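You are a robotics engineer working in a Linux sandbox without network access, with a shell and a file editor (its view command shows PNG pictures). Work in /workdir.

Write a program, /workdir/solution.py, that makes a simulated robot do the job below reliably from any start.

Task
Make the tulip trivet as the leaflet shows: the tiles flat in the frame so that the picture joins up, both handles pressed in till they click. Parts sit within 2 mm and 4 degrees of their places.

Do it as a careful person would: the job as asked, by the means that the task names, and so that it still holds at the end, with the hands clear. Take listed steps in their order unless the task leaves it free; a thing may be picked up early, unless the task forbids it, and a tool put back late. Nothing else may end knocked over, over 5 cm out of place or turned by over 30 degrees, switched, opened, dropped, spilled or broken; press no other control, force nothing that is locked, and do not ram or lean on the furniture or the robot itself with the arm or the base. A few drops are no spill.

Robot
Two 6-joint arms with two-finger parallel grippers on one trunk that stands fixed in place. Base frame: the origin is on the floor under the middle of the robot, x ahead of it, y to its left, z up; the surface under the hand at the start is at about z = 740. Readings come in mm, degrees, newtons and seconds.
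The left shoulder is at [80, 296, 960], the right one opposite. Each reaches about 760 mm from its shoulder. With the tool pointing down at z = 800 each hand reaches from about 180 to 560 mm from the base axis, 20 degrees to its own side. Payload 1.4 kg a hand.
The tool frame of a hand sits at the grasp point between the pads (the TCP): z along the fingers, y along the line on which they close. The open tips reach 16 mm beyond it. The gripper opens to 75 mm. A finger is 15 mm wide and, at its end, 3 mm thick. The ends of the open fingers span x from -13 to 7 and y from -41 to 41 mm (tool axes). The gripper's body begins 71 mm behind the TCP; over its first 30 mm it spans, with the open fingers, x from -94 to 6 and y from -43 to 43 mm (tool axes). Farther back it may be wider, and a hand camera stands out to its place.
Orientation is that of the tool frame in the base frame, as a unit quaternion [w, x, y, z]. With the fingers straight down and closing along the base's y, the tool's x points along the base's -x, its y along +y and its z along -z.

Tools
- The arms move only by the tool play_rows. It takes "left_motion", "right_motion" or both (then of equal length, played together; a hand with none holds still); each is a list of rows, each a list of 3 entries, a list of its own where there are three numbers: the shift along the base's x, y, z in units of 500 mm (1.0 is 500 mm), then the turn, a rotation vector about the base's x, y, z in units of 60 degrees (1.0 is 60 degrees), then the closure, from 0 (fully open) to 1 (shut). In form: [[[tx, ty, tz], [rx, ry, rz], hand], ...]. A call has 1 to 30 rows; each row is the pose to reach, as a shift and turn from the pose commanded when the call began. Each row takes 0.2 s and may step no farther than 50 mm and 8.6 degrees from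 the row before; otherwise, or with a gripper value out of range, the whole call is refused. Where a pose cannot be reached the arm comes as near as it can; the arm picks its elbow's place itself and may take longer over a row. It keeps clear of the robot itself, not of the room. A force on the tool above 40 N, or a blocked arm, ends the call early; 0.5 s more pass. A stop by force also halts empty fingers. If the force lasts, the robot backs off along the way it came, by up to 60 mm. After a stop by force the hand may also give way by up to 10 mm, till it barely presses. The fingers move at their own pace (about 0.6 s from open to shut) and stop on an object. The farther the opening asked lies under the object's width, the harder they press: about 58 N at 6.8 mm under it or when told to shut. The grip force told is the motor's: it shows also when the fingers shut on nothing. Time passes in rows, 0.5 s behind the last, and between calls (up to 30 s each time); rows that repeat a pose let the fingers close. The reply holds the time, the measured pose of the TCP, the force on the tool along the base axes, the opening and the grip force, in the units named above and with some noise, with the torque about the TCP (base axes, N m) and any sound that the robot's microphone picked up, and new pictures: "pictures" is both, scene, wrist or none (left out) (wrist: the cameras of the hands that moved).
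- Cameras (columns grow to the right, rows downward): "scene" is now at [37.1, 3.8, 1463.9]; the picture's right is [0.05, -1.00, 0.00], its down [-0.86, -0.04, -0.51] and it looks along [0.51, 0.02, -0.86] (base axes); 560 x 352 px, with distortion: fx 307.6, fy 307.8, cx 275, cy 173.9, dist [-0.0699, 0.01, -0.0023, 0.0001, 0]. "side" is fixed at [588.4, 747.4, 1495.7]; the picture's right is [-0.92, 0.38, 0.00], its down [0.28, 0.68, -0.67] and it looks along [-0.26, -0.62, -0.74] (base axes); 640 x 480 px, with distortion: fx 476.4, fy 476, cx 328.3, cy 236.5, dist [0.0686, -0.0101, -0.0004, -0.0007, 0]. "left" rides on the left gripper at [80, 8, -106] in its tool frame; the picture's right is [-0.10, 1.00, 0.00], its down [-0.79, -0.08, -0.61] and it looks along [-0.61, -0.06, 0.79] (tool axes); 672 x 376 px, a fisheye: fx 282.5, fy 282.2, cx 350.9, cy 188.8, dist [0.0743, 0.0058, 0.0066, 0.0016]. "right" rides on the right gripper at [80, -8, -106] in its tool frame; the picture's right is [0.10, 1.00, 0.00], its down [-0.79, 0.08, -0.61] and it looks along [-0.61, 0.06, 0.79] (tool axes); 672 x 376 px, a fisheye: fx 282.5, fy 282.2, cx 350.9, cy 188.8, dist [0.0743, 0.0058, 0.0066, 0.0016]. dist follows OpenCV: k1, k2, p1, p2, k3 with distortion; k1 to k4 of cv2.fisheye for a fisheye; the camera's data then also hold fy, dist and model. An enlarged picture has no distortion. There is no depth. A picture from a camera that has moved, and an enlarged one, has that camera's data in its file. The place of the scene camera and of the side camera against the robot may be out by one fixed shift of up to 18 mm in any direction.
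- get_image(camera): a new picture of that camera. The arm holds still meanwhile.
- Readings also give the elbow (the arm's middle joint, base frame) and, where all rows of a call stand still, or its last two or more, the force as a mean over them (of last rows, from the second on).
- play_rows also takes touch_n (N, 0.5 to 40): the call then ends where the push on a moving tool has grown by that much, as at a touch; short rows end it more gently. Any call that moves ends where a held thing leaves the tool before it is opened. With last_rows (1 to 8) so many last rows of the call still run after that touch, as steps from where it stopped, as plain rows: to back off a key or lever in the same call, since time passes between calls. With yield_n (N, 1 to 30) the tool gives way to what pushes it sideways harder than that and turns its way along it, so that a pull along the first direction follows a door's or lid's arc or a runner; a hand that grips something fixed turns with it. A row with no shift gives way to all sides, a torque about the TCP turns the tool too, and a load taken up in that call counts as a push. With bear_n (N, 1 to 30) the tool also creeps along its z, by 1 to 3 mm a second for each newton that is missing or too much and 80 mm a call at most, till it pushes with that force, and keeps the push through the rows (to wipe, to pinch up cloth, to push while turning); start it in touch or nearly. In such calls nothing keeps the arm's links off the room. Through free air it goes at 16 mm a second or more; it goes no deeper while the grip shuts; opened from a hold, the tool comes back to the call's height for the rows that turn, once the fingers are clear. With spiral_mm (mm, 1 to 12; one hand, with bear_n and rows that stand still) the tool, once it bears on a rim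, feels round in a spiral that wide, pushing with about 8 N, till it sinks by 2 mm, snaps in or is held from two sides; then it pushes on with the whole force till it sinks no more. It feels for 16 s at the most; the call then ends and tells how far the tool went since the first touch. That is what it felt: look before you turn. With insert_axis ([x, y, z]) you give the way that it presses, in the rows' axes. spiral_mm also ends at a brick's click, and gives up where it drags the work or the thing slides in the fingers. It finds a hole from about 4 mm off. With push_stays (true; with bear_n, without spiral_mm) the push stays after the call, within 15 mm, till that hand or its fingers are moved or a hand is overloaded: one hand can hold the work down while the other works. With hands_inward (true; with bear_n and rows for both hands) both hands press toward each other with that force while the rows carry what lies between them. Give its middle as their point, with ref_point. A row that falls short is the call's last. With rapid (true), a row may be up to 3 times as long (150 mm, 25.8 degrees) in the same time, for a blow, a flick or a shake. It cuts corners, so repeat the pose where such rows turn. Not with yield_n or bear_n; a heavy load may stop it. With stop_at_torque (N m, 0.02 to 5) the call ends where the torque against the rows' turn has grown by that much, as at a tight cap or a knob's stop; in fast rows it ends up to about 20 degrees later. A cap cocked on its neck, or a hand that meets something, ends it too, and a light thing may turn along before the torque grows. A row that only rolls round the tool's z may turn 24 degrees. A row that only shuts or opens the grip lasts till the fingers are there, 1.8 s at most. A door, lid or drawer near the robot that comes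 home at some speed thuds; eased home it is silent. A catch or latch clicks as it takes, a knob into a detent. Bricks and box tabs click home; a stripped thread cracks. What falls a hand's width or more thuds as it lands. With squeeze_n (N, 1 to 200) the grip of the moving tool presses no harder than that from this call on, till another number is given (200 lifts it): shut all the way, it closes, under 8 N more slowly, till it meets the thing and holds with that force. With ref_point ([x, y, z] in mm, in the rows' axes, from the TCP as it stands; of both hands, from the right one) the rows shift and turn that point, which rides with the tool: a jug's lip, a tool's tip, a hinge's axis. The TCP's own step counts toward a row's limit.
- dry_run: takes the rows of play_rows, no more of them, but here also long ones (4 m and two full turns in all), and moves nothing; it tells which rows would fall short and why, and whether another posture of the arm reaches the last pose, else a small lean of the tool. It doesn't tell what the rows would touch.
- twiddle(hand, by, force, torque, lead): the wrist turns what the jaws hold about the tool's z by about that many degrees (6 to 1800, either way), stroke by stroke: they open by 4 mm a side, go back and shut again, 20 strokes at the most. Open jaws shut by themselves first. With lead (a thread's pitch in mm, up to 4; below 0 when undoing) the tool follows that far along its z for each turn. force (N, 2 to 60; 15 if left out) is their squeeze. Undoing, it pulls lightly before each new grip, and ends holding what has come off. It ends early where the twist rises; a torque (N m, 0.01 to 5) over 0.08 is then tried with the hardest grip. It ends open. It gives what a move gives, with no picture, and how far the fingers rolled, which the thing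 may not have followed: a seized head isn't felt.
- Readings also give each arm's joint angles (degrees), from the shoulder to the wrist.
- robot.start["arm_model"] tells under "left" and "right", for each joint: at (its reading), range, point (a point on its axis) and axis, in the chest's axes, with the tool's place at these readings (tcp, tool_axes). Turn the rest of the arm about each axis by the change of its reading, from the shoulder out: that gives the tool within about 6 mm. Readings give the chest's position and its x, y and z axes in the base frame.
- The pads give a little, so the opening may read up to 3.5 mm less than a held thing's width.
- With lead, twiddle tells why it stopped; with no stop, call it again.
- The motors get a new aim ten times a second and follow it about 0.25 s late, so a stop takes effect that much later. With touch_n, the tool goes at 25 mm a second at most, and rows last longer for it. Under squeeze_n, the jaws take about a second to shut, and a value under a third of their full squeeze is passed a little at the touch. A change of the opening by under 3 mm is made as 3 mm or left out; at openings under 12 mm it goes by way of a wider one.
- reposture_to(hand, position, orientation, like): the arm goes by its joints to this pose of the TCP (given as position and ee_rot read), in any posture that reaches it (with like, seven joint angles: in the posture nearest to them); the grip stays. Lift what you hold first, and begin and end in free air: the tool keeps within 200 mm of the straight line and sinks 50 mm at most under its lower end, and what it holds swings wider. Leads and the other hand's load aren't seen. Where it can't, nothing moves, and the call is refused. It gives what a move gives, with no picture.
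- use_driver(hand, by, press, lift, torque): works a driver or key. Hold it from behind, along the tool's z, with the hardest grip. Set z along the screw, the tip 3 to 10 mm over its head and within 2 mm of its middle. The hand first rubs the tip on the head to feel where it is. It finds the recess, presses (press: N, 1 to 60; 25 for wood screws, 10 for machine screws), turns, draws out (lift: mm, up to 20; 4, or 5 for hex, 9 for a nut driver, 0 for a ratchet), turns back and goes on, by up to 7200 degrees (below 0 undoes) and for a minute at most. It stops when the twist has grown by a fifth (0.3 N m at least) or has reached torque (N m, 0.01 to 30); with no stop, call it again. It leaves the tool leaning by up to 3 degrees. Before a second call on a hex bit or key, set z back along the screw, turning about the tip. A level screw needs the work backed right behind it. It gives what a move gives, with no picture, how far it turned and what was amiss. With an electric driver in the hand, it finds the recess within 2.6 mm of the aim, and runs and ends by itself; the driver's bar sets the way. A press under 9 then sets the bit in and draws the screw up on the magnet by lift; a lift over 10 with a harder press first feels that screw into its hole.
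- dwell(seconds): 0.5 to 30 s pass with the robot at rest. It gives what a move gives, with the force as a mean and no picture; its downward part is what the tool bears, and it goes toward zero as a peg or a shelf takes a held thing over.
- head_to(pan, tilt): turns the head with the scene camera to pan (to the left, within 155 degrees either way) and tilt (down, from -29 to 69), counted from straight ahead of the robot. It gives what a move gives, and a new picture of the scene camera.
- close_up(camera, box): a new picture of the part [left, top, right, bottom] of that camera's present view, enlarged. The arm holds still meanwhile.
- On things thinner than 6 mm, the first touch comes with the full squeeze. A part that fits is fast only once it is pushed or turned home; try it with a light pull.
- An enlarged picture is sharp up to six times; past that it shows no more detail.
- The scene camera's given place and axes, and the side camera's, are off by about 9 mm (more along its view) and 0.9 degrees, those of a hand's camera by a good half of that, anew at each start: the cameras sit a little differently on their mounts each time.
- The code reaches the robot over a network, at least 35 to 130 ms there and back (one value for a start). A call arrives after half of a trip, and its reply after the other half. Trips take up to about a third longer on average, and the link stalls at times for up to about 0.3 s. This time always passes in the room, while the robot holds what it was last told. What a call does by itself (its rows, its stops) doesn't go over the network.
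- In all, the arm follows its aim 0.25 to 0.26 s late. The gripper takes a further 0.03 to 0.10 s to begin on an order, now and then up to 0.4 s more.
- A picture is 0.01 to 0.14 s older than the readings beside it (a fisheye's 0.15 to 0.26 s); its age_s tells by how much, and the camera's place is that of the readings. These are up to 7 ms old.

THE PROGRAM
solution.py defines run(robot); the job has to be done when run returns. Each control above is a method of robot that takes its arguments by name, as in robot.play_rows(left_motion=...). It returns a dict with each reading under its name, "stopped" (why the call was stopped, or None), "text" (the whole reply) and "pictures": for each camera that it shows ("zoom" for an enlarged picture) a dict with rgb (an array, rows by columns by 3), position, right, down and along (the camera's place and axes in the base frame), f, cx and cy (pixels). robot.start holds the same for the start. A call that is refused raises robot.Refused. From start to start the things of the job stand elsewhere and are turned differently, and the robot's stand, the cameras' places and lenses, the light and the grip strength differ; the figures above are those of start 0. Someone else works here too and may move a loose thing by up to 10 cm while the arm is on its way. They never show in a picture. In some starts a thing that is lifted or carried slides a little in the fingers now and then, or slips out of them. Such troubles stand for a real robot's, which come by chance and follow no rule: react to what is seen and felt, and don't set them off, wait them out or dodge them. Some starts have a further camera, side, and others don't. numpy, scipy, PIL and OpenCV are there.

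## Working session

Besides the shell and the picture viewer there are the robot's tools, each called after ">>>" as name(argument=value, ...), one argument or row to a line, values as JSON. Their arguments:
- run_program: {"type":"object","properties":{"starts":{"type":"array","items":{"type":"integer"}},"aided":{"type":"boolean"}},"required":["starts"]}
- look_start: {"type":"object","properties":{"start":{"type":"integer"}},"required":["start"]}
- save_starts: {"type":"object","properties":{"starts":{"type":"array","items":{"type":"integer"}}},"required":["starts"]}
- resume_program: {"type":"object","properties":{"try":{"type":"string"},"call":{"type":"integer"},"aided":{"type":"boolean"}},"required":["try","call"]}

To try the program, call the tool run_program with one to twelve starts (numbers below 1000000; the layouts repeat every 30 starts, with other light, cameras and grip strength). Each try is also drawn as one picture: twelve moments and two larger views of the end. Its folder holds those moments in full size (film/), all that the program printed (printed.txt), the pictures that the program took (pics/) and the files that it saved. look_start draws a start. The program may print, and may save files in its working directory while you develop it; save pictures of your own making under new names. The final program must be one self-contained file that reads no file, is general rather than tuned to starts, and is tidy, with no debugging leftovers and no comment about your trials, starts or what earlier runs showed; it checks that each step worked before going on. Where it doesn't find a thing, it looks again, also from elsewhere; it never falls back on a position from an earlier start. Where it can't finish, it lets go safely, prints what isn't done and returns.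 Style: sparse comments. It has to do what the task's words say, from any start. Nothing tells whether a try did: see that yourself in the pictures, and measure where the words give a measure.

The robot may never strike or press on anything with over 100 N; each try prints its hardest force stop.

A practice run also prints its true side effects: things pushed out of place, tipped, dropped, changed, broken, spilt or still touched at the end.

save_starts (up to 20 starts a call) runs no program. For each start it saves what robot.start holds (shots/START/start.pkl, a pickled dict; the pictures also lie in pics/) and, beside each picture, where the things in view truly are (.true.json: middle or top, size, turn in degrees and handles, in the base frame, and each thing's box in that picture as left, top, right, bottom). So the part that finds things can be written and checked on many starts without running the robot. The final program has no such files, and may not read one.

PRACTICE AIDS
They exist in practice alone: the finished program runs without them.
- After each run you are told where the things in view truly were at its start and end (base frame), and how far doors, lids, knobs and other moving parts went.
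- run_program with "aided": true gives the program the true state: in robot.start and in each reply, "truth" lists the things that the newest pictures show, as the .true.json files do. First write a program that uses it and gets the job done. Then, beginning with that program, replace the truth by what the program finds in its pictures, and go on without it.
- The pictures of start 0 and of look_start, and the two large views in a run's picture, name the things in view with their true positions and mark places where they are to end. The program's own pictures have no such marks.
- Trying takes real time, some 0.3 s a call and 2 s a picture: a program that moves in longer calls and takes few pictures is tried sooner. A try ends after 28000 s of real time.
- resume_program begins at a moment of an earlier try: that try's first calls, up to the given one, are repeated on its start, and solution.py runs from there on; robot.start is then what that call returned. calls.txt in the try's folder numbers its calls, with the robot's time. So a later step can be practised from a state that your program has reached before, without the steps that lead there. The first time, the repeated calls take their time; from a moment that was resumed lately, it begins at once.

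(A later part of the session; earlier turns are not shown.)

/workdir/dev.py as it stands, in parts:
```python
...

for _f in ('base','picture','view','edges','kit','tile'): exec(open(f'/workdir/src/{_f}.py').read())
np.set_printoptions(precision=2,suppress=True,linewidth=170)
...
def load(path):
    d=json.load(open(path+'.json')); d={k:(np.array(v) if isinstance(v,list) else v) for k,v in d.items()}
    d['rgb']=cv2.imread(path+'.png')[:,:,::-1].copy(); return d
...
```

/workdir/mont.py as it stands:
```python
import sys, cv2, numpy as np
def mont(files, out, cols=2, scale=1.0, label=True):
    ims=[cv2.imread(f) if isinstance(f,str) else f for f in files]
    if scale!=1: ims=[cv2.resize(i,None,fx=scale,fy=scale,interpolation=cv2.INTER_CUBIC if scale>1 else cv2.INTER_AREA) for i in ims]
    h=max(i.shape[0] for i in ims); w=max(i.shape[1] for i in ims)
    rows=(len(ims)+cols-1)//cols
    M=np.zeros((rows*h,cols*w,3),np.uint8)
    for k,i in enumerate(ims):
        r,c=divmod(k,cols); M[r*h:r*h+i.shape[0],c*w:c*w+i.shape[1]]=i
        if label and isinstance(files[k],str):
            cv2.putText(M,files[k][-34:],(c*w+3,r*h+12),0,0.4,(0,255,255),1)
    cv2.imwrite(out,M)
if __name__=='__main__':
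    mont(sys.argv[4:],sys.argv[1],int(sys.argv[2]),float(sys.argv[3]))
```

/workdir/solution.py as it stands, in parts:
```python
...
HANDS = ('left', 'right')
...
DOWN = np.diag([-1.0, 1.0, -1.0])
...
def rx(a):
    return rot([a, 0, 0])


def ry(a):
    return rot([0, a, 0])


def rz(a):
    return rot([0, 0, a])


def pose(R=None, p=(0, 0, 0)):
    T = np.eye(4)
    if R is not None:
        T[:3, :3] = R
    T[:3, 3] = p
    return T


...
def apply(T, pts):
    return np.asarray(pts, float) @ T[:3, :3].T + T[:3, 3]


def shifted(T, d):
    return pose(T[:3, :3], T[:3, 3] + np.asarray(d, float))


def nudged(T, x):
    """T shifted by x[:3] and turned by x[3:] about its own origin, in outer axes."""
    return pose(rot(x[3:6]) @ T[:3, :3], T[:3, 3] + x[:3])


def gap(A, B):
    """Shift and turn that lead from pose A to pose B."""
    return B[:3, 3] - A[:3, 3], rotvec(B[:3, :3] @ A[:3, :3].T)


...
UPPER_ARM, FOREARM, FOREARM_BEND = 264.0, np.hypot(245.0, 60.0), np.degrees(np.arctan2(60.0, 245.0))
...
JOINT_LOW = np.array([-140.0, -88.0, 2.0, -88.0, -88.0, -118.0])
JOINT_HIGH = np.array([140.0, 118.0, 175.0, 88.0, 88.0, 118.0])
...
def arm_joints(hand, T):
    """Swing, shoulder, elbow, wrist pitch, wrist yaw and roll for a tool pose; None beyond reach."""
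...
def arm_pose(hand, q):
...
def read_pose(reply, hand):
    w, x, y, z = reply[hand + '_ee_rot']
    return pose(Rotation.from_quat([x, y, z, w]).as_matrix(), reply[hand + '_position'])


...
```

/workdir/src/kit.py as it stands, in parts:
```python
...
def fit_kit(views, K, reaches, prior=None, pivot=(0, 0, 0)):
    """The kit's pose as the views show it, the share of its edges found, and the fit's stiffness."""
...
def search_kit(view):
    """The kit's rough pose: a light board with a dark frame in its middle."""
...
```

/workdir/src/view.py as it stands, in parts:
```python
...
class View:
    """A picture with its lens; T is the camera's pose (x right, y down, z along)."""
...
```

View /workdir/start0/pics/000_scene.png

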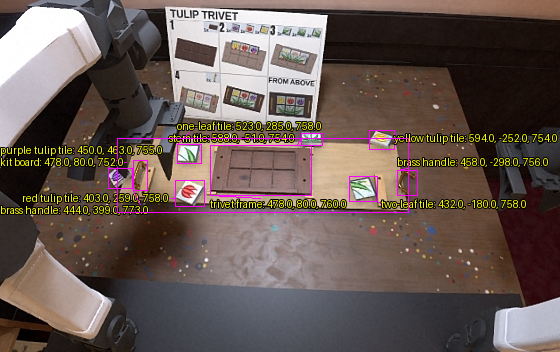

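```bash
cd /workdir && ls v runs; ls runs/006_start0 runs/006_start0/pics
```

```text
runs:
002_start0
004_start3
005_start0
006_start0
007_start0
007_start1
008_start0
008_start1
008_start2
008_start3
008_start4
008_start5
008_start6
008_start7
008_start8
008_start9

v:
a.png
b.png
c.png
rect.npy
runs/006_start0:
calls.txt
film
film.png
log.pkl
pics
printed.txt
solution.py

runs/006_start0/pics:
000_left.json
000_left.png
000_right.json
000_right.png
000_scene.json
000_scene.png
000_side.json
000_side.png
001_scene.json
001_scene.png
007_scene.json
007_scene.png
008_zoom.json
008_zoom.png
009_zoom.json
009_zoom.png
014_left.json
014_left.png
015_zoom.json
015_zoom.png
016_zoom.json
016_zoom.png
017_zoom.json
017_zoom.png
018_zoom.json
018_zoom.png
019_zoom.json
019_zoom.png
020_zoom.json
020_zoom.png
025_left.json
025_left.png
026_zoom.json
026_zoom.png
029_left.json
029_left.png
030_zoom.json
030_zoom.png
035_right.json
035_right.png
036_zoom.json
036_zoom.png
```

```bash
cd /workdir && P=runs/006_start0/pics; python3 mont.py v/a.png 2 1 $P/014_left.png $P/025_left.png $P/029_left.png $P/035_right.png; python3 mont.py v/b.png 3 0.7 $P/026_zoom.png $P/030_zoom.png $P/036_zoom.png $P/008_zoom.png $P/009_zoom.png $P/015_zoom.png
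```

```text
(no output)
```

View /workdir/v/a.png

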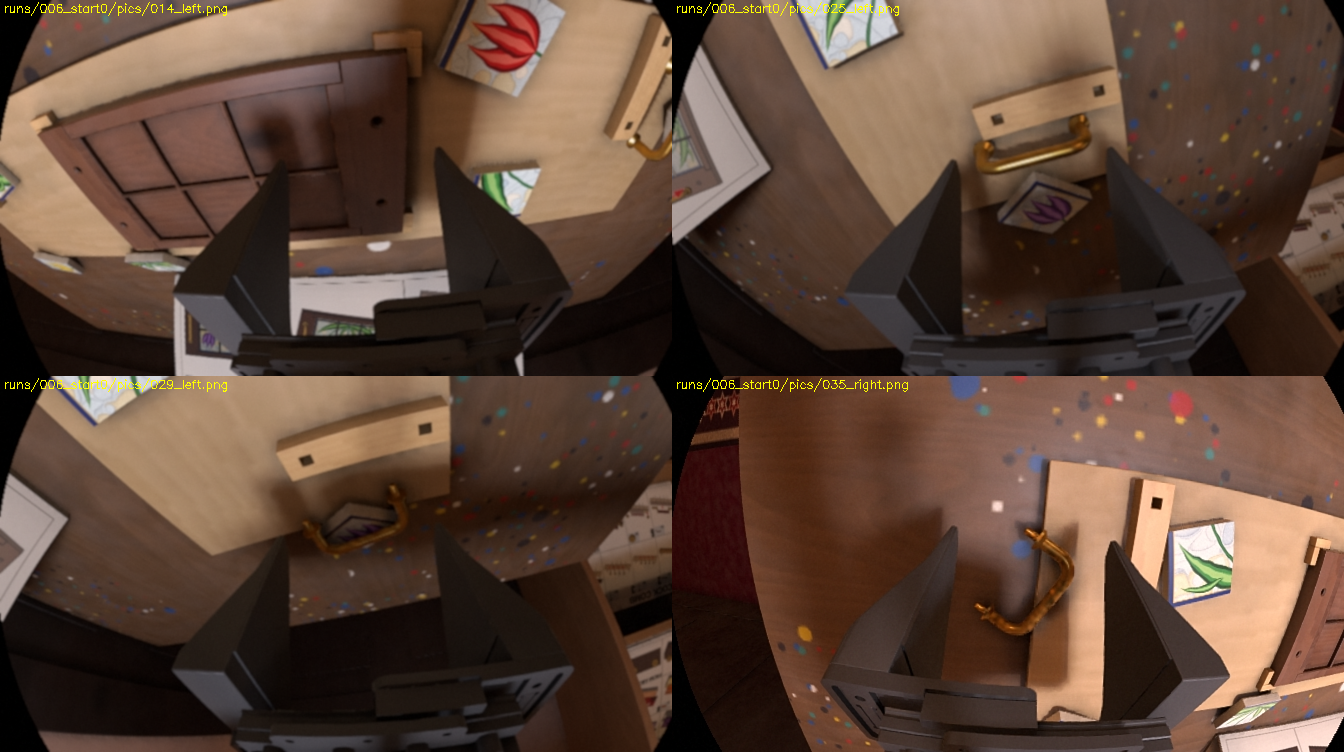

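View /workdir/v/b.png

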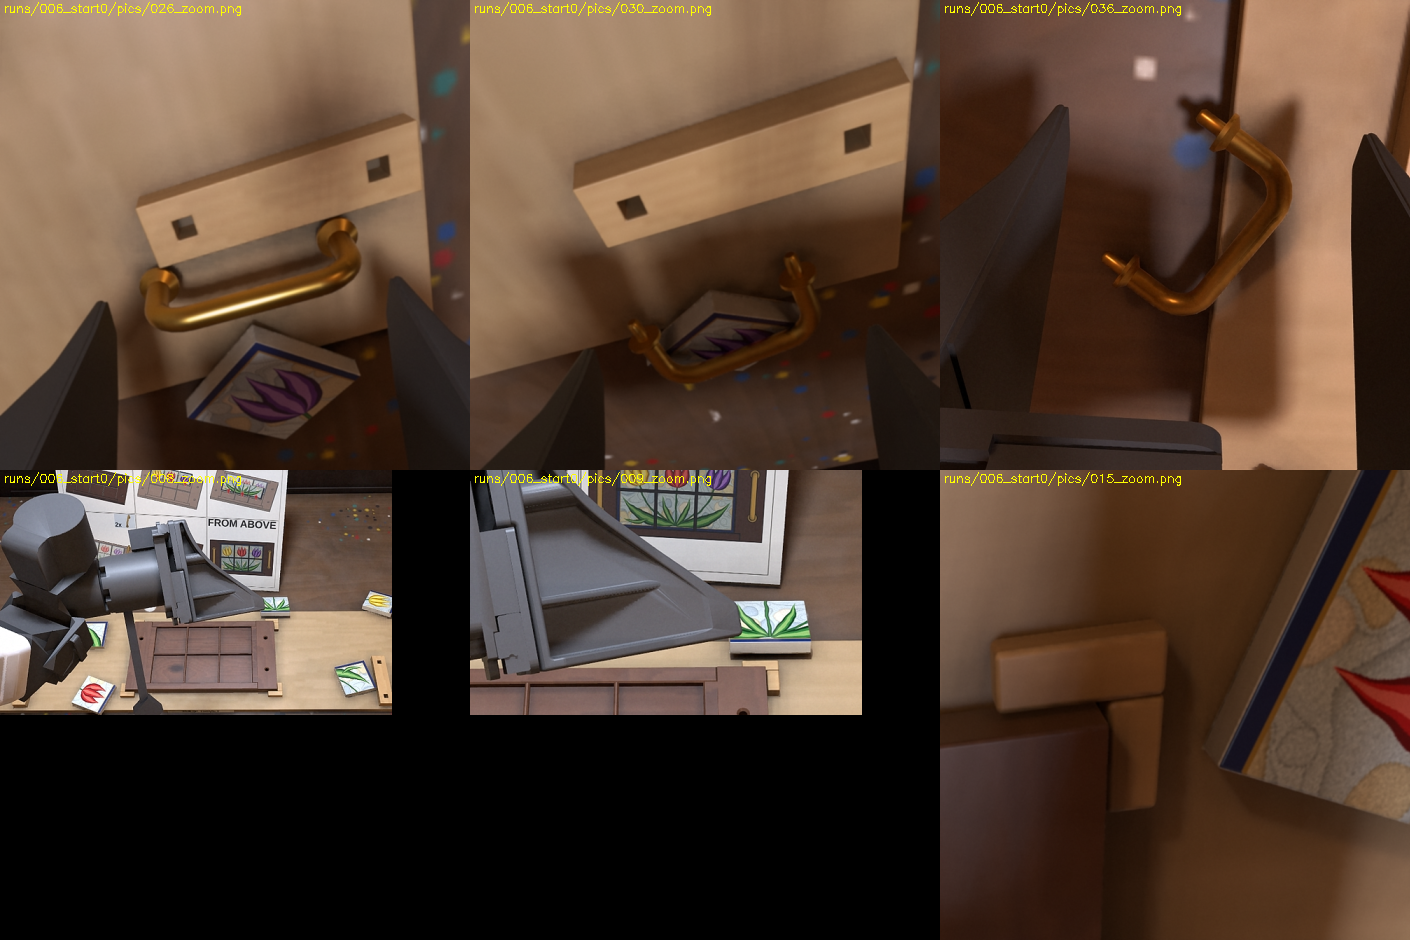

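```bash
cd /workdir && cat > src/motion.py <<'EOF'


# ---------------------------------------------------------------- moving the arms

def slack(q):
    """How far each joint's command must lead it before it moves, in degrees."""
    reach = UPPER_ARM * np.sin(np.radians(q[1])) + 300.0
    return np.array([0.42, 0.1 + 0.0029 * reach, 0.9, 0.62, 0.6, 0.55])


def eased(length):
    """Shares of a way that is so many full rows long, with a soft start and a slow end."""
    n = 2
    while True:
        k = np.arange(n)
        steps = np.minimum(np.minimum(0.35 * (k + 1), 0.06 * 1.9 ** k[::-1]), 1.0)
        if steps.sum() >= length:
            return np.cumsum(steps) / steps.sum()
        n += 1


def joint_way(hand, qa, qb, pace):
    """Joint angles, row by row, of a move that keeps its height; a short one goes straight."""
    A, B = arm_pose(hand, qa), arm_pose(hand, qb)
    d = B[:3, 3] - A[:3, 3]
    marks = [arm_pose(hand, q) for q in np.linspace(qa, qb, 7)]
    length = 6 * max(max(np.linalg.norm(s) / 36, np.linalg.norm(w) / 6.5) for s, w in map(gap, marks, marks[1:]))
    way = []
    for s in eased(length / pace):
        q = qa + s * (qb - qa)
        T, line = arm_pose(hand, q), A[:3, 3] + s * d
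        straight = arm_joints(hand, pose(T[:3, :3], line if np.linalg.norm(d) < 120 else [*T[:2, 3], line[2]]))
        way.append(q if straight is None else straight)
    return way


class Arm:
    """Keeps track of one arm's command, and leads each joint by its friction."""

    def __init__(self, hand, reply):
        self.hand = hand
        self.closure = 0.0
        self.bias = np.zeros(6)
        self.heading = np.zeros(6)
        self.note(reply)
        self.command = self.read

    def note(self, reply):
        self.read = read_pose(reply, self.hand)
        self.q = arm_joints(self.hand, self.read)
        self.opening = reply[self.hand + '_finger_gap']
        self.force = np.array(reply[self.hand + '_ft_force'], float)

    def commands(self, way, still=0.03):
        """Poses to command so that the joints follow a way."""
        lead = arm_joints(self.hand, self.command) - self.q
        mark, heading, poses = self.q.copy(), np.zeros(6), []
        for k, q in enumerate(way):
            ahead = way[min(k + 1, len(way) - 1)]
            moving = np.abs(ahead - mark) > still
            heading = np.where(moving, np.sign(ahead - mark), heading)
            mark = np.where(moving, ahead, mark)
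            want = np.where(heading != 0, heading * slack(q) + self.bias, lead)
            if k == 0:
                poses.append(arm_pose(self.hand, self.q + lead + 0.6 * (want - lead)))
            lead = want
            poses.append(arm_pose(self.hand, q + lead))
        self.heading = heading
        return poses

    def rows(self, poses):
        return [[list(d / 500), list(w / 60), self.closure] for d, w in (gap(self.command, T) for T in poses)]


def paced(start, poses):
    """The poses, with more put in wherever a step is too long for one row."""
    out = []
    for T in poses:
        d, w = gap(start, T)
        n = int(max(np.linalg.norm(d) / 47, np.linalg.norm(w) / 8.2)) + 1
        out += [nudged(start, np.concatenate([d, w]) * k / n) for k in range(1, n + 1)]
        start = T
    return out
EOF
cat > src/x_lib.py <<'EOF'
import pickle
np.set_printoptions(precision=2,suppress=True,linewidth=170)
class X:
    def __init__(s,robot):
        s.r=robot; s.last=robot.start; s.arms={h:Arm(h,robot.start) for h in HANDS}; s.log=[]; s.moves=[]
    def play(s,poses,**kw):
        poses={h:paced(s.arms[h].command,p) for h,p in poses.items()}
        n=max(map(len,poses.values()))
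        poses={h:p+p[-1:]*(n-len(p)) for h,p in poses.items()}
        for k in range(0,n,30):
            s.last=s.r.play_rows(pictures='none',**{h+'_motion':s.arms[h].rows(p[k:k+30]) for h,p in poses.items()},**kw)
            for h,p in poses.items(): s.arms[h].command=p[k:k+30][-1]
            for a in s.arms.values(): a.note(s.last)
            if s.last['stopped']: print('STOP',s.last['stopped']); break
    def go(s,goals,pace=1.0,tag=''):
        P={};q0={}
        for h,T in goals.items():
            a=s.arms[h]; q0[h]=(a.q.copy(),arm_joints(h,a.command))
            P[h]=a.commands(joint_way(h,a.q,arm_joints(h,T),pace))
        s.play(P)
        for h,T in goals.items():
            a=s.arms[h]
            s.moves.append(dict(h=h,tag=tag,q0=q0[h][0],c0=q0[h][1],goal=arm_joints(h,T),q=a.q.copy(),c=arm_joints(h,a.command),heading=a.heading.copy(),F=a.force,M=s.last[h+'_wrist_torque'],n=len(P[h])))
    def grip(s,h,c,**kw):
        a=s.arms[h]; a.closure=c; s.play({h:[a.command]*3},**kw)
    def pic(s,cam,box=None,tag=''):
        r=s.r.get_image(camera=cam) if box is None else s.r.close_up(camera=cam,box=box)
        p=r['pictures'][cam if box is None else 'zoom']
        s.log.append(dict(tag=tag,cam=cam,box=box,pic=p,state={k:v for k,v in s.last.items() if k not in('pictures','arm_model')},truth=r.get('truth'),heading={h:a.heading.copy() for h,a in s.arms.items()}))
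        return p
    def save(s):
        pickle.dump(s.log,open('log.pkl','wb')); pickle.dump(s.moves,open('moves.pkl','wb'))
def truth_of(r):
    t=r['truth']; return t['things'] if isinstance(t,dict) else t
def ok(h,T,m=4):
    q=arm_joints(h,T)
    return q is not None and (q>JOINT_LOW+m).all() and (q<JOINT_HIGH-m).all() and q[2]>32
EOF
cat > src/e5.py <<'EOF'
def run(robot):
    x=X(robot); rng=np.random.default_rng(int(abs(robot.start['left_position'][1])*10))
    robot.head_to(pan=0,tilt=58)
    park={h:pose(rz(40*s)@DOWN,[215,490*s,1000]) for h,s in (('left',1),('right',-1))}
    x.go(park); x.pic('scene')
    B=[t for t in truth_of(x.log[-1]) if t['name']=='kit board'][0]['centre']
    for h,s in (('left',1),('right',-1)):
        for k in range(12):
            while True:
                p=np.array([B[0]+rng.uniform(-110,40),B[1]+s*rng.uniform(-40,200),rng.uniform(850,900)])
                sw=np.degrees(np.arctan2(p[1]-300*s,p[0]-60))
                T=pose(rz(sw)@ry(-rng.uniform(-5,32))@rx(rng.uniform(-20,20))@rz(rng.uniform(-100,100))@DOWN,p)
                if ok(h,T) and apply(T,[80,0,-107])[2]>860: break
            x.go({h:T},tag='far')
            e=[gap(T,x.arms[h].read)[0]]
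            for i in range(2):
                x.go({h:T},tag='fix'); e.append(gap(T,x.arms[h].read)[0])
            print(h,p,*e)
            x.pic(h,tag='pose')
            if k%3==0:
                T=shifted(T,rng.uniform(-5,5,3)); x.go({h:T},tag='small'); x.pic(h,tag='small')
        # fingers over the bare board
        T=pose(rz(-10*s)@ry(-5)@DOWN,[B[0]-20,B[1]+s*200,850])
        if not ok(h,T): T=pose(rz(-10*s)@ry(-15)@DOWN,[B[0]-20,B[1]+s*200,850])
        x.go({h:T})
        for c in (0,0.5,1.0):
            x.grip(h,c); x.grip(h,c); x.pic(h,tag='fingers'); x.pic(h,[230,90,490,350],tag='fingerzoom')
        x.grip(h,0)
        x.go({h:park[h]})
    x.save()
EOF
cat > mk.sh <<'EOF'
#!/bin/bash
cd /workdir; for f in "$@"; do cat src/$f.py; done > solution.py; python3 -m py_compile solution.py
EOF
chmod +x mk.sh; ./mk.sh base view motion x_lib e5
```

```text
(no output)
```

>>> run_program(
  starts=[1,2,3],
  aided=true,
)

```text
start 1: the program crashed; ended at 5 s after 3 calls; force stops 0; side effects: none; picture: runs/009_start1/film.png
truly, at the start (base frame, mm): yellow tulip tile middle [590.0, -303.0, 754.0], turned -80.0 degrees; red tulip tile middle [365.0, 158.0, 754.0], turned 113.0 degrees; purple tulip tile middle [526.0, 313.0, 758.0], turned 54.0 degrees; two-leaf tile middle [416.0, -215.0, 758.0], turned -49.0 degrees; stem tile middle [523.0, -230.0, 758.0], turned 180.0 degrees; one-leaf tile middle [542.0, 194.0, 758.0], turned 125.0 degrees; brass handle middle [431.0, 333.0, 759.0], turned 43.0 degrees; brass handle middle [576.0, -380.0, 754.0], turned -7.0 degrees; trivet frame middle [478.0, -20.0, 760.0], turned -90.0 degrees; kit board middle [478.0, -20.0, 752.0], turned -90.0 degrees
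truly, at the end (base frame, mm): yellow tulip tile middle [590.0, -303.0, 754.0], turned -80.0 degrees; red tulip tile middle [365.0, 158.0, 754.0], turned 113.0 degrees; purple tulip tile middle [526.0, 313.0, 758.0], turned 54.0 degrees; two-leaf tile middle [416.0, -215.0, 758.0], turned -49.0 degrees; stem tile middle [523.0, -230.0, 758.0], turned 180.0 degrees; one-leaf tile middle [542.0, 194.0, 758.0], turned 125.0 degrees; brass handle middle [431.0, 333.0, 759.0], turned 43.0 degrees; brass handle middle [576.0, -380.0, 754.0], turned -7.0 degrees
Traceback (most recent call last):
  File "solution.py", line 326, in run
    B=[t for t in truth_of(x.log[-1]) if t['name']=='kit board'][0]['centre']
      ~~~~~~~~~~~~~~~~~~~~~~~~~~~~~~~~~~~~~~~~~~~~~~~~~~~~~~~~~~^^^
IndexError: list index out of range

start 2: the program crashed; ended at 4 s after 3 calls; force stops 0; side effects: none; picture: runs/009_start2/film.png
truly, at the start (base frame, mm): yellow tulip tile middle [575.0, -340.0, 758.0], turned -63.0 degrees; red tulip tile middle [424.0, 173.0, 758.0], turned 149.0 degrees; purple tulip tile middle [554.0, 282.0, 758.0], turned -115.0 degrees; two-leaf tile middle [475.0, -239.0, 758.0], turned 82.0 degrees; stem tile middle [548.0, -248.0, 758.0], turned 4.0 degrees; one-leaf tile middle [513.0, 158.0, 758.0], turned -25.0 degrees; brass handle middle [411.0, 320.0, 759.0], turned -124.0 degrees; brass handle middle [475.0, -330.0, 759.0], turned 3.0 degrees
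truly, at the end (base frame, mm): yellow tulip tile middle [575.0, -340.0, 758.0], turned -63.0 degrees; red tulip tile middle [424.0, 173.0, 758.0], turned 149.0 degrees; purple tulip tile middle [554.0, 282.0, 758.0], turned -115.0 degrees; two-leaf tile middle [475.0, -239.0, 758.0], turned 82.0 degrees; stem tile middle [548.0, -248.0, 758.0], turned 4.0 degrees; one-leaf tile middle [513.0, 158.0, 758.0], turned -25.0 degrees; brass handle middle [411.0, 320.0, 759.0], turned -124.0 degrees; brass handle middle [475.0, -330.0, 759.0], turned 3.0 degrees
Traceback (most recent call last):
  File "solution.py", line 326, in run
    B=[t for t in truth_of(x.log[-1]) if t['name']=='kit board'][0]['centre']
      ~~~~~~~~~~~~~~~~~~~~~~~~~~~~~~~~~~~~~~~~~~~~~~~~~~~~~~~~~~^^^
IndexError: list index out of range

start 3: the program crashed; ended at 6 s after 3 calls; force stops 0; side effects: none; picture: runs/009_start3/film.png
truly, at the start (base frame, mm): yellow tulip tile middle [572.0, -411.0, 758.0], turned 16.0 degrees; red tulip tile middle [365.0, 114.0, 754.0], turned -102.0 degrees; purple tulip tile middle [585.0, 194.0, 756.0], turned -124.0 degrees; two-leaf tile middle [553.0, -503.0, 755.0], turned -128.0 degrees; stem tile middle [585.0, -297.0, 756.0], turned 101.0 degrees; one-leaf tile middle [523.0, 85.0, 758.0], turned 0.0 degrees; brass handle middle [419.0, 258.0, 753.0], turned 88.0 degrees; brass handle middle [440.0, -470.0, 758.0], turned -175.0 degrees; trivet frame middle [478.0, -120.0, 760.0], turned -90.0 degrees; kit board middle [478.0, -120.0, 752.0], turned -90.0 degrees
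truly, at the end (base frame, mm): yellow tulip tile middle [572.0, -411.0, 758.0], turned 16.0 degrees; red tulip tile middle [365.0, 114.0, 754.0], turned -102.0 degrees; purple tulip tile middle [585.0, 194.0, 756.0], turned -124.0 degrees; two-leaf tile middle [553.0, -503.0, 755.0], turned -128.0 degrees; stem tile middle [585.0, -297.0, 756.0], turned 101.0 degrees; one-leaf tile middle [523.0, 85.0, 758.0], turned 0.0 degrees; brass handle middle [419.0, 258.0, 753.0], turned 88.0 degrees; brass handle middle [440.0, -470.0, 758.0], turned -175.0 degrees
Traceback (most recent call last):
  File "solution.py", line 326, in run
    B=[t for t in truth_of(x.log[-1]) if t['name']=='kit board'][0]['centre']
      ~~~~~~~~~~~~~~~~~~~~~~~~~~~~~~~~~~~~~~~~~~~~~~~~~~~~~~~~~~^^^
IndexError: list index out of range
```

```bash
cd /workdir && python3 - <<'EOF'
s=open('src/e5.py').read()
s=s.replace("""    B=[t for t in truth_of(x.log[-1]) if t['name']=='kit board'][0]['centre']
""","""    v=View(x.log[-1]['pic']); K=fit_kit([v],search_kit(v),(8,4,2))[0]; B=K[:3,3]; print(B)
""")
open('src/e5.py','w').write(s)
EOF
./mk.sh base view edges kit motion x_lib e5
```

```text
(no output)
```

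>>> run_program(
  starts=[1,3,4],
  aided=true,
)

```text
start 1: the program ran to its end; ended at 215 s after 147 calls; force stops 0; side effects: none; picture: runs/010_start1/film.png
truly, at the start (base frame, mm): yellow tulip tile middle [590.0, -303.0, 754.0], turned -80.0 degrees; red tulip tile middle [365.0, 158.0, 754.0], turned 113.0 degrees; purple tulip tile middle [526.0, 313.0, 758.0], turned 54.0 degrees; two-leaf tile middle [416.0, -215.0, 758.0], turned -49.0 degrees; stem tile middle [523.0, -230.0, 758.0], turned 180.0 degrees; one-leaf tile middle [542.0, 194.0, 758.0], turned 125.0 degrees; brass handle middle [431.0, 333.0, 759.0], turned 43.0 degrees; brass handle middle [576.0, -380.0, 754.0], turned -7.0 degrees; trivet frame middle [478.0, -20.0, 760.0], turned -90.0 degrees; kit board middle [478.0, -20.0, 752.0], turned -90.0 degrees
truly, at the end (base frame, mm): yellow tulip tile middle [590.0, -303.0, 754.0], turned -80.0 degrees; red tulip tile middle [365.0, 158.0, 754.0], turned 113.0 degrees; purple tulip tile middle [526.0, 313.0, 758.0], turned 54.0 degrees; two-leaf tile middle [416.0, -215.0, 758.0], turned -49.0 degrees; stem tile middle [523.0, -230.0, 758.0], turned 180.0 degrees; one-leaf tile middle [542.0, 194.0, 758.0], turned 125.0 degrees; brass handle middle [431.0, 333.0, 759.0], turned 43.0 degrees; brass handle middle [576.0, -380.0, 754.0], turned -7.0 degrees
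[455.2  -33.05 769.83]
left [453.91  72.8  867.3 ] [-3.31  1.4  -5.4 ] [-0.81  3.2  -2.  ] [-1.21  0.7  -1.5 ]
left [400.76   5.12 863.58] [ 9.04 -8.22 -3.88] [ 9.54 -8.62 -5.08] [ 4.74 -6.12 -3.58]
left [435.78  95.38 893.47] [-1.18  0.92 -2.77] [-1.78 -0.18 -3.17] [ 0.62  1.82 -1.27]
left [418.2  -23.01 881.69] [-0.8   0.81 -3.29] [ 0.2   0.21 -0.39] [-1.6  -2.29 -0.59]
left [376.06   3.44 873.43] [ 0.44  0.46 -2.03] [-1.26 -1.04 -0.83] [ 0.04  0.26 -1.23]
left [447.55 -23.52 893.52] [-1.45  0.82 -3.62] [-2.45 -1.28 -3.22] [-0.75  2.12 -3.32]
left [430.45  16.68 896.33] [-0.85 -0.08 -3.33] [-0.65 -0.08 -1.33] [-0.45 -0.88 -1.83]
left [477.39 113.46 871.29] [-1.99  1.54 -2.99] [-2.99 -1.26 -2.69] [-1.79  2.14 -1.99]
left [388.35 125.2  898.22] [-1.65  0.8  -1.92] [-1.35  0.9  -2.02] [ 0.85 -0.4   0.08]
left [483.33 117.8  872.62] [-0.53 -0.1  -3.02] [-0.53  0.   -3.42] [-0.63  0.6  -1.92]
left [489.15  50.84 897.75] [-1.45  1.16 -4.35] [-0.85  0.06 -3.25] [ 0.55  2.86 -2.85]
left [440.37 -41.91 856.33] [-1.97  1.11 -3.73] [-0.17  0.11 -0.13] [ 0.33 -1.09 -0.23]
right [471.16 -69.75 872.09] [-1.86 -0.55 -1.79] [-2.06 -2.95 -2.69] [-2.76  0.15 -2.99]
right [458.37 -51.69 855.32] [-2.57 -0.61 -4.82] [-0.97 -3.11 -3.12] [-1.67 -0.91 -1.92]
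right [ 433.41 -207.91  859.9 ] [-2.81 -1.09 -4.2 ] [-0.51 -1.49 -0.4 ] [-1.31  0.91 -0.5 ]
right [ 387.41 -109.19  868.86] [-1.11 -0.91 -2.96] [-0.11 -0.11 -1.16] [-0.11 -1.41 -0.16]
right [ 388.44 -159.81  858.86] [-2.54 -0.09 -1.66] [-2.64 -0.29 -1.66] [-1.14 -1.09 -0.76]
right [393.56 -28.63 899.32] [-0.66 -0.47 -3.02] [ 0.44 -1.27  0.08] [1.24 1.23 0.78]
right [ 409.96 -158.42  850.73] [-2.36 -2.28 -0.73] [-3.46 -0.68 -1.13] [-1.36 -1.88 -1.43]
right [354.39 -13.32 878.83] [ 0.21  0.02 -3.33] [-0.29 -2.98 -2.63] [-1.79 -0.88 -1.43]
right [ 459.44 -101.4   893.69] [-2.24  0.2  -1.89] [-2.44 -1.3  -3.29] [-2.34 -1.5  -3.79]
right [ 373.1  -175.69  886.25] [ 0.8  -0.41 -0.85] [ 0.2   1.39 -0.45] [ 0.6  -0.51 -0.25]
right [362.9  -52.16 855.52] [-1.   -0.34 -2.72] [0.3  1.86 1.08] [1.4  0.26 1.28]
right [477.68 -33.06 860.22] [-1.68 -0.54 -2.62] [-1.18 -0.74 -1.62] [-1.28 -0.14 -1.12]

start 3: the program ran to its end; ended at 212 s after 145 calls; force stops 0; side effects: none; picture: runs/010_start3/film.png
truly, at the start (base frame, mm): yellow tulip tile middle [572.0, -411.0, 758.0], turned 16.0 degrees; red tulip tile middle [365.0, 114.0, 754.0], turned -102.0 degrees; purple tulip tile middle [585.0, 194.0, 756.0], turned -124.0 degrees; two-leaf tile middle [553.0, -503.0, 755.0], turned -128.0 degrees; stem tile middle [585.0, -297.0, 756.0], turned 101.0 degrees; one-leaf tile middle [523.0, 85.0, 758.0], turned 0.0 degrees; brass handle middle [419.0, 258.0, 753.0], turned 88.0 degrees; brass handle middle [440.0, -470.0, 758.0], turned -175.0 degrees; trivet frame middle [478.0, -120.0, 760.0], turned -90.0 degrees; kit board middle [478.0, -120.0, 752.0], turned -90.0 degrees
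truly, at the end (base frame, mm): yellow tulip tile middle [572.0, -411.0, 758.0], turned 16.0 degrees; red tulip tile middle [365.0, 114.0, 754.0], turned -102.0 degrees; purple tulip tile middle [585.0, 194.0, 756.0], turned -124.0 degrees; two-leaf tile middle [553.0, -503.0, 755.0], turned -128.0 degrees; stem tile middle [585.0, -297.0, 756.0], turned 101.0 degrees; one-leaf tile middle [523.0, 85.0, 758.0], turned 0.0 degrees; brass handle middle [419.0, 258.0, 753.0], turned 88.0 degrees; brass handle middle [440.0, -470.0, 758.0], turned -175.0 degrees
[ 479.32 -124.71  748.33]
left [477.29 -17.01 898.65] [ 0.11  0.21 -2.45] [ 0.51 -0.89 -0.85] [-0.99  1.41 -2.95]
left [405.66 -73.98 892.14] [ 0.14  2.18 -2.34] [-0.86  2.38 -3.34] [-0.96  1.88 -3.04]
left [383.4  -22.69 860.11] [-1.1   2.39 -1.81] [-1.4   0.39 -0.71] [ 0.1   1.39 -1.41]
left [415.47 -51.35 872.01] [-0.57 -0.15 -2.21] [-0.97  1.15 -3.31] [-0.77  0.55 -0.21]
left [403.9   36.97 888.35] [-0.2   0.93 -1.75] [-2.1  -1.07 -1.05] [-0.1   1.03 -0.55]
left [424.97  74.13 865.63] [-1.97  1.27 -3.43] [-1.87  1.17 -3.13] [-1.37  0.67 -0.73]
left [403.57  -8.37 856.17] [-1.17  1.57 -1.87] [-0.07  0.27 -0.27] [-0.07 -0.03  0.03]
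left [ 402.58 -132.05  890.46] [-1.18  0.65 -3.96] [-0.58  0.75 -1.76] [ 0.82 -0.25  0.74]
left [ 395.51 -131.42  856.02] [-2.51  3.12 -7.82] [-0.71  0.52 -1.52] [ 1.79  1.42 -2.02]
left [394.4  -90.05 875.09] [-1.9   1.15 -2.89] [-1.6   1.45 -2.79] [-0.4   0.15 -0.69]
left [450.99   6.55 898.07] [-2.99  1.15 -2.17] [-1.19  0.05 -2.47] [-0.69  0.15  1.23]
left [ 446.88 -106.66  875.25] [-1.78  1.36 -1.15] [-2.28  1.56 -3.45] [ 0.42  3.16 -2.15]
right [ 406.03 -323.72  858.16] [-1.73  0.02 -2.46] [-1.43  0.42 -0.86] [-0.93 -0.58 -1.26]
right [ 508.2  -164.14  898.72] [-0.9   0.34 -2.02] [-0.4   0.74  0.98] [-1.5   0.24 -1.92]
right [489.48 -97.64 862.01] [-0.88 -0.46 -2.31] [-1.58 -0.66 -3.71] [ 0.32 -2.56 -2.31]
right [ 516.22 -190.82  890.04] [ 0.68 -1.78 -3.14] [-1.82  1.22 -3.14] [-1.32 -1.88 -2.84]
right [ 408.57 -250.19  890.79] [-0.77 -0.01 -1.29] [-0.27 -0.81 -0.89] [-0.47  1.29 -0.59]
right [ 461.85 -233.57  879.74] [-2.55 -0.63 -2.24] [-0.05 -2.83 -2.24] [-0.25  0.37 -0.24]
right [ 487.88 -224.5   897.81] [-1.18  0.5  -2.31] [-0.78 -1.9  -2.31] [-0.08  0.5  -1.71]
right [ 442.27 -240.39  886.17] [-1.17  0.99 -2.17] [-1.07 -1.71 -0.57] [0.23 0.59 0.23]
right [ 421.59 -126.93  893.13] [-0.19 -0.87 -1.83] [-1.19 -0.57 -3.43] [-0.09 -2.77 -2.93]
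right [ 482.88 -269.86  897.76] [-0.68  0.26 -2.66] [ 2.62  2.76 -0.36] [-1.58 -0.54 -2.96]
right [ 462.71 -189.82  852.76] [-1.11 -1.58 -2.46] [-2.41 -2.18 -3.36] [-0.61 -0.08 -1.36]
right [ 495.99 -182.8   867.45] [-0.69 -1.8  -2.15] [-0.99  1.4  -0.35] [-0.29 -1.4  -0.45]

start 4: the program ran to its end; ended at 220 s after 147 calls; force stops 0; side effects: none; picture: runs/010_start4/film.png
truly, at the start (base frame, mm): yellow tulip tile middle [547.0, -307.0, 758.0], turned -34.0 degrees; red tulip tile middle [399.0, 227.0, 758.0], turned 107.0 degrees; purple tulip tile middle [362.0, 329.0, 754.0], turned 119.0 degrees; two-leaf tile middle [592.0, -400.0, 753.0], turned -155.0 degrees; stem tile middle [523.0, -230.0, 758.0], turned 180.0 degrees; one-leaf tile middle [557.0, 166.0, 758.0], turned 133.0 degrees; brass handle middle [495.0, 355.0, 754.0], turned 76.0 degrees; brass handle middle [415.0, -270.0, 759.0], turned 10.0 degrees; trivet frame middle [478.0, -20.0, 760.0], turned -90.0 degrees; kit board middle [478.0, -20.0, 752.0], turned -90.0 degrees; leaflet middle [733.0, 72.0, 873.0], turned -94.0 degrees
truly, at the end (base frame, mm): yellow tulip tile middle [547.0, -307.0, 758.0], turned -34.0 degrees; red tulip tile middle [399.0, 227.0, 758.0], turned 107.0 degrees; purple tulip tile middle [362.0, 329.0, 754.0], turned 119.0 degrees; two-leaf tile middle [592.0, -400.0, 753.0], turned -155.0 degrees; stem tile middle [523.0, -230.0, 758.0], turned 180.0 degrees; one-leaf tile middle [557.0, 166.0, 758.0], turned 133.0 degrees; brass handle middle [495.0, 355.0, 754.0], turned 76.0 degrees; brass handle middle [415.0, -270.0, 759.0], turned 10.0 degrees
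[491.27  -9.37 763.73]
left [498.04 162.74 888.12] [-2.14  0.96 -3.72] [-1.24  0.36 -1.42] [-1.24 -0.64 -2.52]
left [415.78 -40.18 878.78] [-0.98  1.38 -1.98] [-1.08  1.38 -2.78] [-0.98  1.18 -2.98]
left [447.79 132.66 872.32] [-1.39  1.14 -2.42] [-1.39  1.24 -2.52] [-2.39 -0.76 -2.22]
left [474.71 119.97 895.63] [-1.61  0.53 -3.03] [-1.11  0.63 -0.33] [-1.51  0.43 -0.13]
left [385.38 182.86 863.21] [-1.48  1.44 -1.41] [-2.28  1.44 -2.21] [ 0.62  1.04 -0.21]
left [490.55 125.55 862.38] [-0.55  0.25 -2.48] [-1.95  0.95 -3.88] [-0.85  0.65 -0.28]
left [522.42 100.85 876.6 ] [-2.82  1.35 -2.8 ] [-1.92  0.45 -2.3 ] [-1.02  0.05  0.3 ]
left [460.52  -2.41 851.17] [-1.22  1.21 -2.67] [ 0.28  2.91 -2.87] [ 0.58 -0.69  3.63]
left [404.2   64.51 884.3 ] [-0.7   0.89 -1.7 ] [-2.4   0.19 -2.3 ] [-0.4   1.99 -1.4 ]
left [386.22 104.72 896.08] [-0.62  0.08 -1.98] [-0.52  0.98 -0.78] [-1.52 -1.52 -0.28]
left [425.46  -2.25 870.66] [-0.66  0.45 -1.46] [-0.56  0.65 -1.06] [-0.56  0.45 -0.96]
left [493.61  71.73 874.02] [-1.41  0.47 -3.72] [-1.61  1.57 -4.52] [-2.91 -1.03 -3.52]
right [ 421.11 -138.63  864.3 ] [-1.31 -0.87 -2.9 ] [-1.51 -0.77 -2.3 ] [-0.41  0.53 -1.1 ]
right [429.08 -44.   899.96] [ 0.72 -3.7  -2.86] [-1.28 -0.5  -2.86] [ 0.02 -1.9  -2.16]
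right [483.85 -98.15 883.97] [-0.25 -0.15 -2.67] [-0.95  1.95 -1.37] [-0.25 -0.55 -1.17]
right [520.86 -51.31 899.66] [-0.66  0.51 -2.86] [ 0.94 -2.19 -2.76] [-1.86 -0.19 -2.46]
right [427.5  -34.88 871.65] [-0.6  -0.12 -2.55] [-0.9  -0.12 -2.25] [ 0.3  -2.62 -3.35]
right [466.76 -41.87 870.49] [-0.56 -2.63 -2.29] [-0.36  0.77 -0.79] [ 1.44 -1.23 -0.29]
right [488.39  18.87 870.14] [ 0.71 -0.67 -2.54] [ 0.31 -1.17 -1.24] [ 0.41 -1.17 -1.34]
right [401.06 -49.16 850.09] [-1.56 -0.44 -1.89] [ 1.94 -1.04 -0.09] [0.44 0.96 0.11]
right [ 456.6  -117.19  864.54] [-0.6  -1.81 -2.04] [-2.    0.59 -2.34] [-0.9  -1.21 -1.14]
right [ 451.87 -129.53  899.37] [-0.97 -0.37 -3.27] [1.83 1.43 0.23] [ 0.03  0.13 -1.97]
right [ 448.99 -146.17  877.92] [-0.19 -1.13 -1.32] [-1.29  0.57 -1.62] [-0.49 -1.03 -0.72]
right [ 425.43 -194.9   863.32] [-1.33  1.   -2.22] [-1.23 -1.   -2.02] [1.77 2.5  1.38]
```

```bash
cd /workdir && sed -i "s/for _f in ('base','picture','view','edges','kit','tile')/for _f in ('base','picture','view','edges','kit','tile','motion')/" dev.py && cat > t_mv.py <<'EOF'
exec(open('dev.py').read())
M=[]
for s in (1,3,4): 
    for m in pickle.load(open(f'runs/010_start{s}/moves.pkl','rb')): m['s']=s; M.append(m)
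for m in M[2:22]:
    print(m['h'][0],m['tag'].ljust(5),m['n'],'want',m['goal']-m['q0'],'got',m['q']-m['q0'],'lead',m['c']-m['q'])
for s in (1,3,4):
  for h in HANDS:
    F=[m for m in M if m['s']==s and m['h']==h and m['tag']=='far']
    out=[]
    for j in range(6):
        for sg in (1,-1):
            x=[(m['c']-m['q'])[j] for m in F if (m['goal']-m['q0'])[j]*sg>2]
            out.append('%5.2f±%.2f'%(np.median(x),np.std(x)) if x else '   -    ')
    print(s,h[0],' '.join(out))
EOF
python3 t_mv.py
```

```text
l far   24 want [-75.04  25.47  -0.73 -51.31 -16.7  -11.02] got [-75.09  25.76  -0.1  -51.44 -16.6  -10.88] lead [-0.37  1.05  0.27 -0.49 -0.7  -0.69]
l fix   4 want [ 0.05 -0.29 -0.63  0.13 -0.1  -0.14] got [ 0.38 -0.24 -0.37  0.31 -0.14 -0.24] lead [ 0.09 -1.4  -1.16  0.43 -0.56 -0.45]
l fix   3 want [-0.33 -0.05 -0.26 -0.19  0.04  0.1 ] got [-0.34 -0.05  0.02 -0.23  0.13  0.14] lead [-0.4  -1.35 -1.18 -0.57  0.51  0.52]
l small 4 want [ 0.74 -0.37 -0.73  1.06 -0.42 -0.71] got [ 0.67  0.04 -1.09  1.59 -0.22 -0.8 ] lead [ 0.49 -1.76 -0.55  0.09 -0.79 -0.46]
l far   11 want [-18.03  31.46 -54.72  50.95  21.61  15.52] got [-17.99  31.45 -54.36  47.68  21.58  15.53] lead [-0.46  1.65 -1.26  3.89  0.63  0.54]
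l fix   5 want [-0.04  0.01 -0.36  3.27  0.03 -0.01] got [-0.02  0.59 -0.82  0.38  0.07  0.02] lead [-0.45  1.07 -0.43  3.51  0.56  0.51]
l fix   5 want [-0.03 -0.58  0.47  2.89 -0.04 -0.03] got [-0.13 -0.7   1.14  0.47 -0.19 -0.09] lead [-0.35 -1.52  0.23  3.04 -0.45 -0.5 ]
l far   15 want [ 20.82 -40.51  63.28 -51.56 -14.02  30.91] got [ 20.88 -40.11  63.18 -51.17 -14.05  30.8 ] lead [ 0.36 -1.63  1.   -1.01 -0.56  0.66]
l fix   3 want [-0.06 -0.4   0.1  -0.39  0.04  0.11] got [-0.34 -0.19  0.37 -0.44  0.5   0.23] lead [-0.14 -1.44  0.63 -0.57  0.14  0.43]
l fix   3 want [ 0.28 -0.21 -0.27  0.05 -0.46 -0.12] got [ 0.42 -0.06 -0.28  0.1  -0.16 -0.13] lead [ 0.28 -1.38 -0.89  0.57 -0.91 -0.54]
l far   25 want [-27.8   12.56 -14.38   8.38  18.06 -99.82] got [-27.78  12.87 -14.24   8.34  17.98 -99.61] lead [-0.44  1.08 -1.04  0.66  0.68 -0.76]
l fix   3 want [-0.02 -0.31 -0.14  0.04  0.08 -0.21] got [-0.   -0.18 -0.27  0.23  0.12 -0.5 ] lead [-0.45 -1.51 -0.76  0.43  0.56 -0.26]
l fix   3 want [-0.01 -0.13  0.14 -0.19 -0.04  0.29] got [-0.33  0.03  0.01 -0.16 -0.05  0.28] lead [-0.13 -1.54  1.03 -0.65 -0.59  0.57]
l small 4 want [ 1.   -0.11 -0.34  0.29 -0.24 -0.63] got [ 1.06 -0.15 -0.53  0.62 -0.52 -0.44] lead [ 0.36 -1.35 -0.7   0.29 -0.33 -0.74]
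l far   34 want [ 16.65   7.18 -11.47  27.81 -20.9  162.3 ] got [ 16.7    7.38 -11.37  27.52 -20.8  161.98] lead [ 0.38 -1.67  0.8  -0.34 -0.7   0.87]
l fix   3 want [-0.04 -0.2  -0.1   0.28 -0.1   0.32] got [-0.29  0.05 -0.36  0.52  0.    0.17] lead [-0.17 -1.71 -0.65  0.38 -0.7   0.7 ]
l fix   3 want [ 0.25 -0.25  0.25 -0.24 -0.1   0.15] got [ 0.22 -0.13  0.29 -0.31  0.05  0.15] lead [ 0.44 -1.58  0.86 -0.54 -0.75  0.55]
l far   16 want [ -1.72  -2.38  -0.82 -24.86   4.89 -51.28] got [ -1.74  -2.07  -0.69 -24.68   4.93 -51.05] lead [-0.41 -1.76  0.76 -0.8   0.56 -0.78]
l fix   3 want [ 0.01 -0.32 -0.14 -0.18 -0.04 -0.23] got [-0.21 -0.11  0.19 -0.37 -0.22 -0.2 ] lead [-0.19 -1.65 -1.22 -0.43 -0.42 -0.59]
l fix   3 want [ 0.22 -0.21 -0.32  0.19  0.18 -0.04] got [ 0.36  0.01 -0.1   0.33  0.19 -0.07] lead [ 0.28 -1.66 -1.13  0.48  0.58 -0.52]
1 l  0.38±0.04 -0.44±0.03  1.05±1.53 -1.63±0.18  0.60±0.24  0.80±0.98  0.16±1.56 -0.71±0.19  0.68±0.16 -0.68±0.11  0.67±0.12 -0.70±0.06
1 r  0.37±0.03 -0.43±0.12  1.09±0.18 -1.14±1.04  0.96±0.16 -1.01±0.67  0.60±0.39 -1.35±0.16  0.77±0.18 -0.59±0.57  0.69±0.13 -0.75±0.14
3 l  0.44±0.12 -0.49±0.05  1.06±0.86 -1.62±0.19  1.03±0.28 -0.53±0.62  1.11±0.21 -1.13±0.26  0.87±0.08 -0.73±0.10  0.70±0.13 -0.77±0.12
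3 r  0.40±0.09 -0.32±0.07  1.17±0.96 -1.56±0.27  0.93±0.16 -0.99±0.77  0.61±0.15 -0.81±0.17  0.73±0.13 -0.83±0.17  0.69±0.06 -0.61±0.20
4 l  0.45±0.06 -0.49±0.09  1.23±0.99 -1.50±0.18  0.92±0.24 -0.91±1.02  0.91±0.49 -0.96±0.13  0.87±0.19 -1.02±0.12  1.04±0.13 -0.72±0.13
4 r  0.35±0.24 -0.35±0.07  0.92±1.38 -1.58±0.14  0.95±0.12 -0.97±0.98  0.51±0.23 -0.85±0.08  0.79±0.15 -0.79±0.15  0.63±0.17 -0.70±0.12
```

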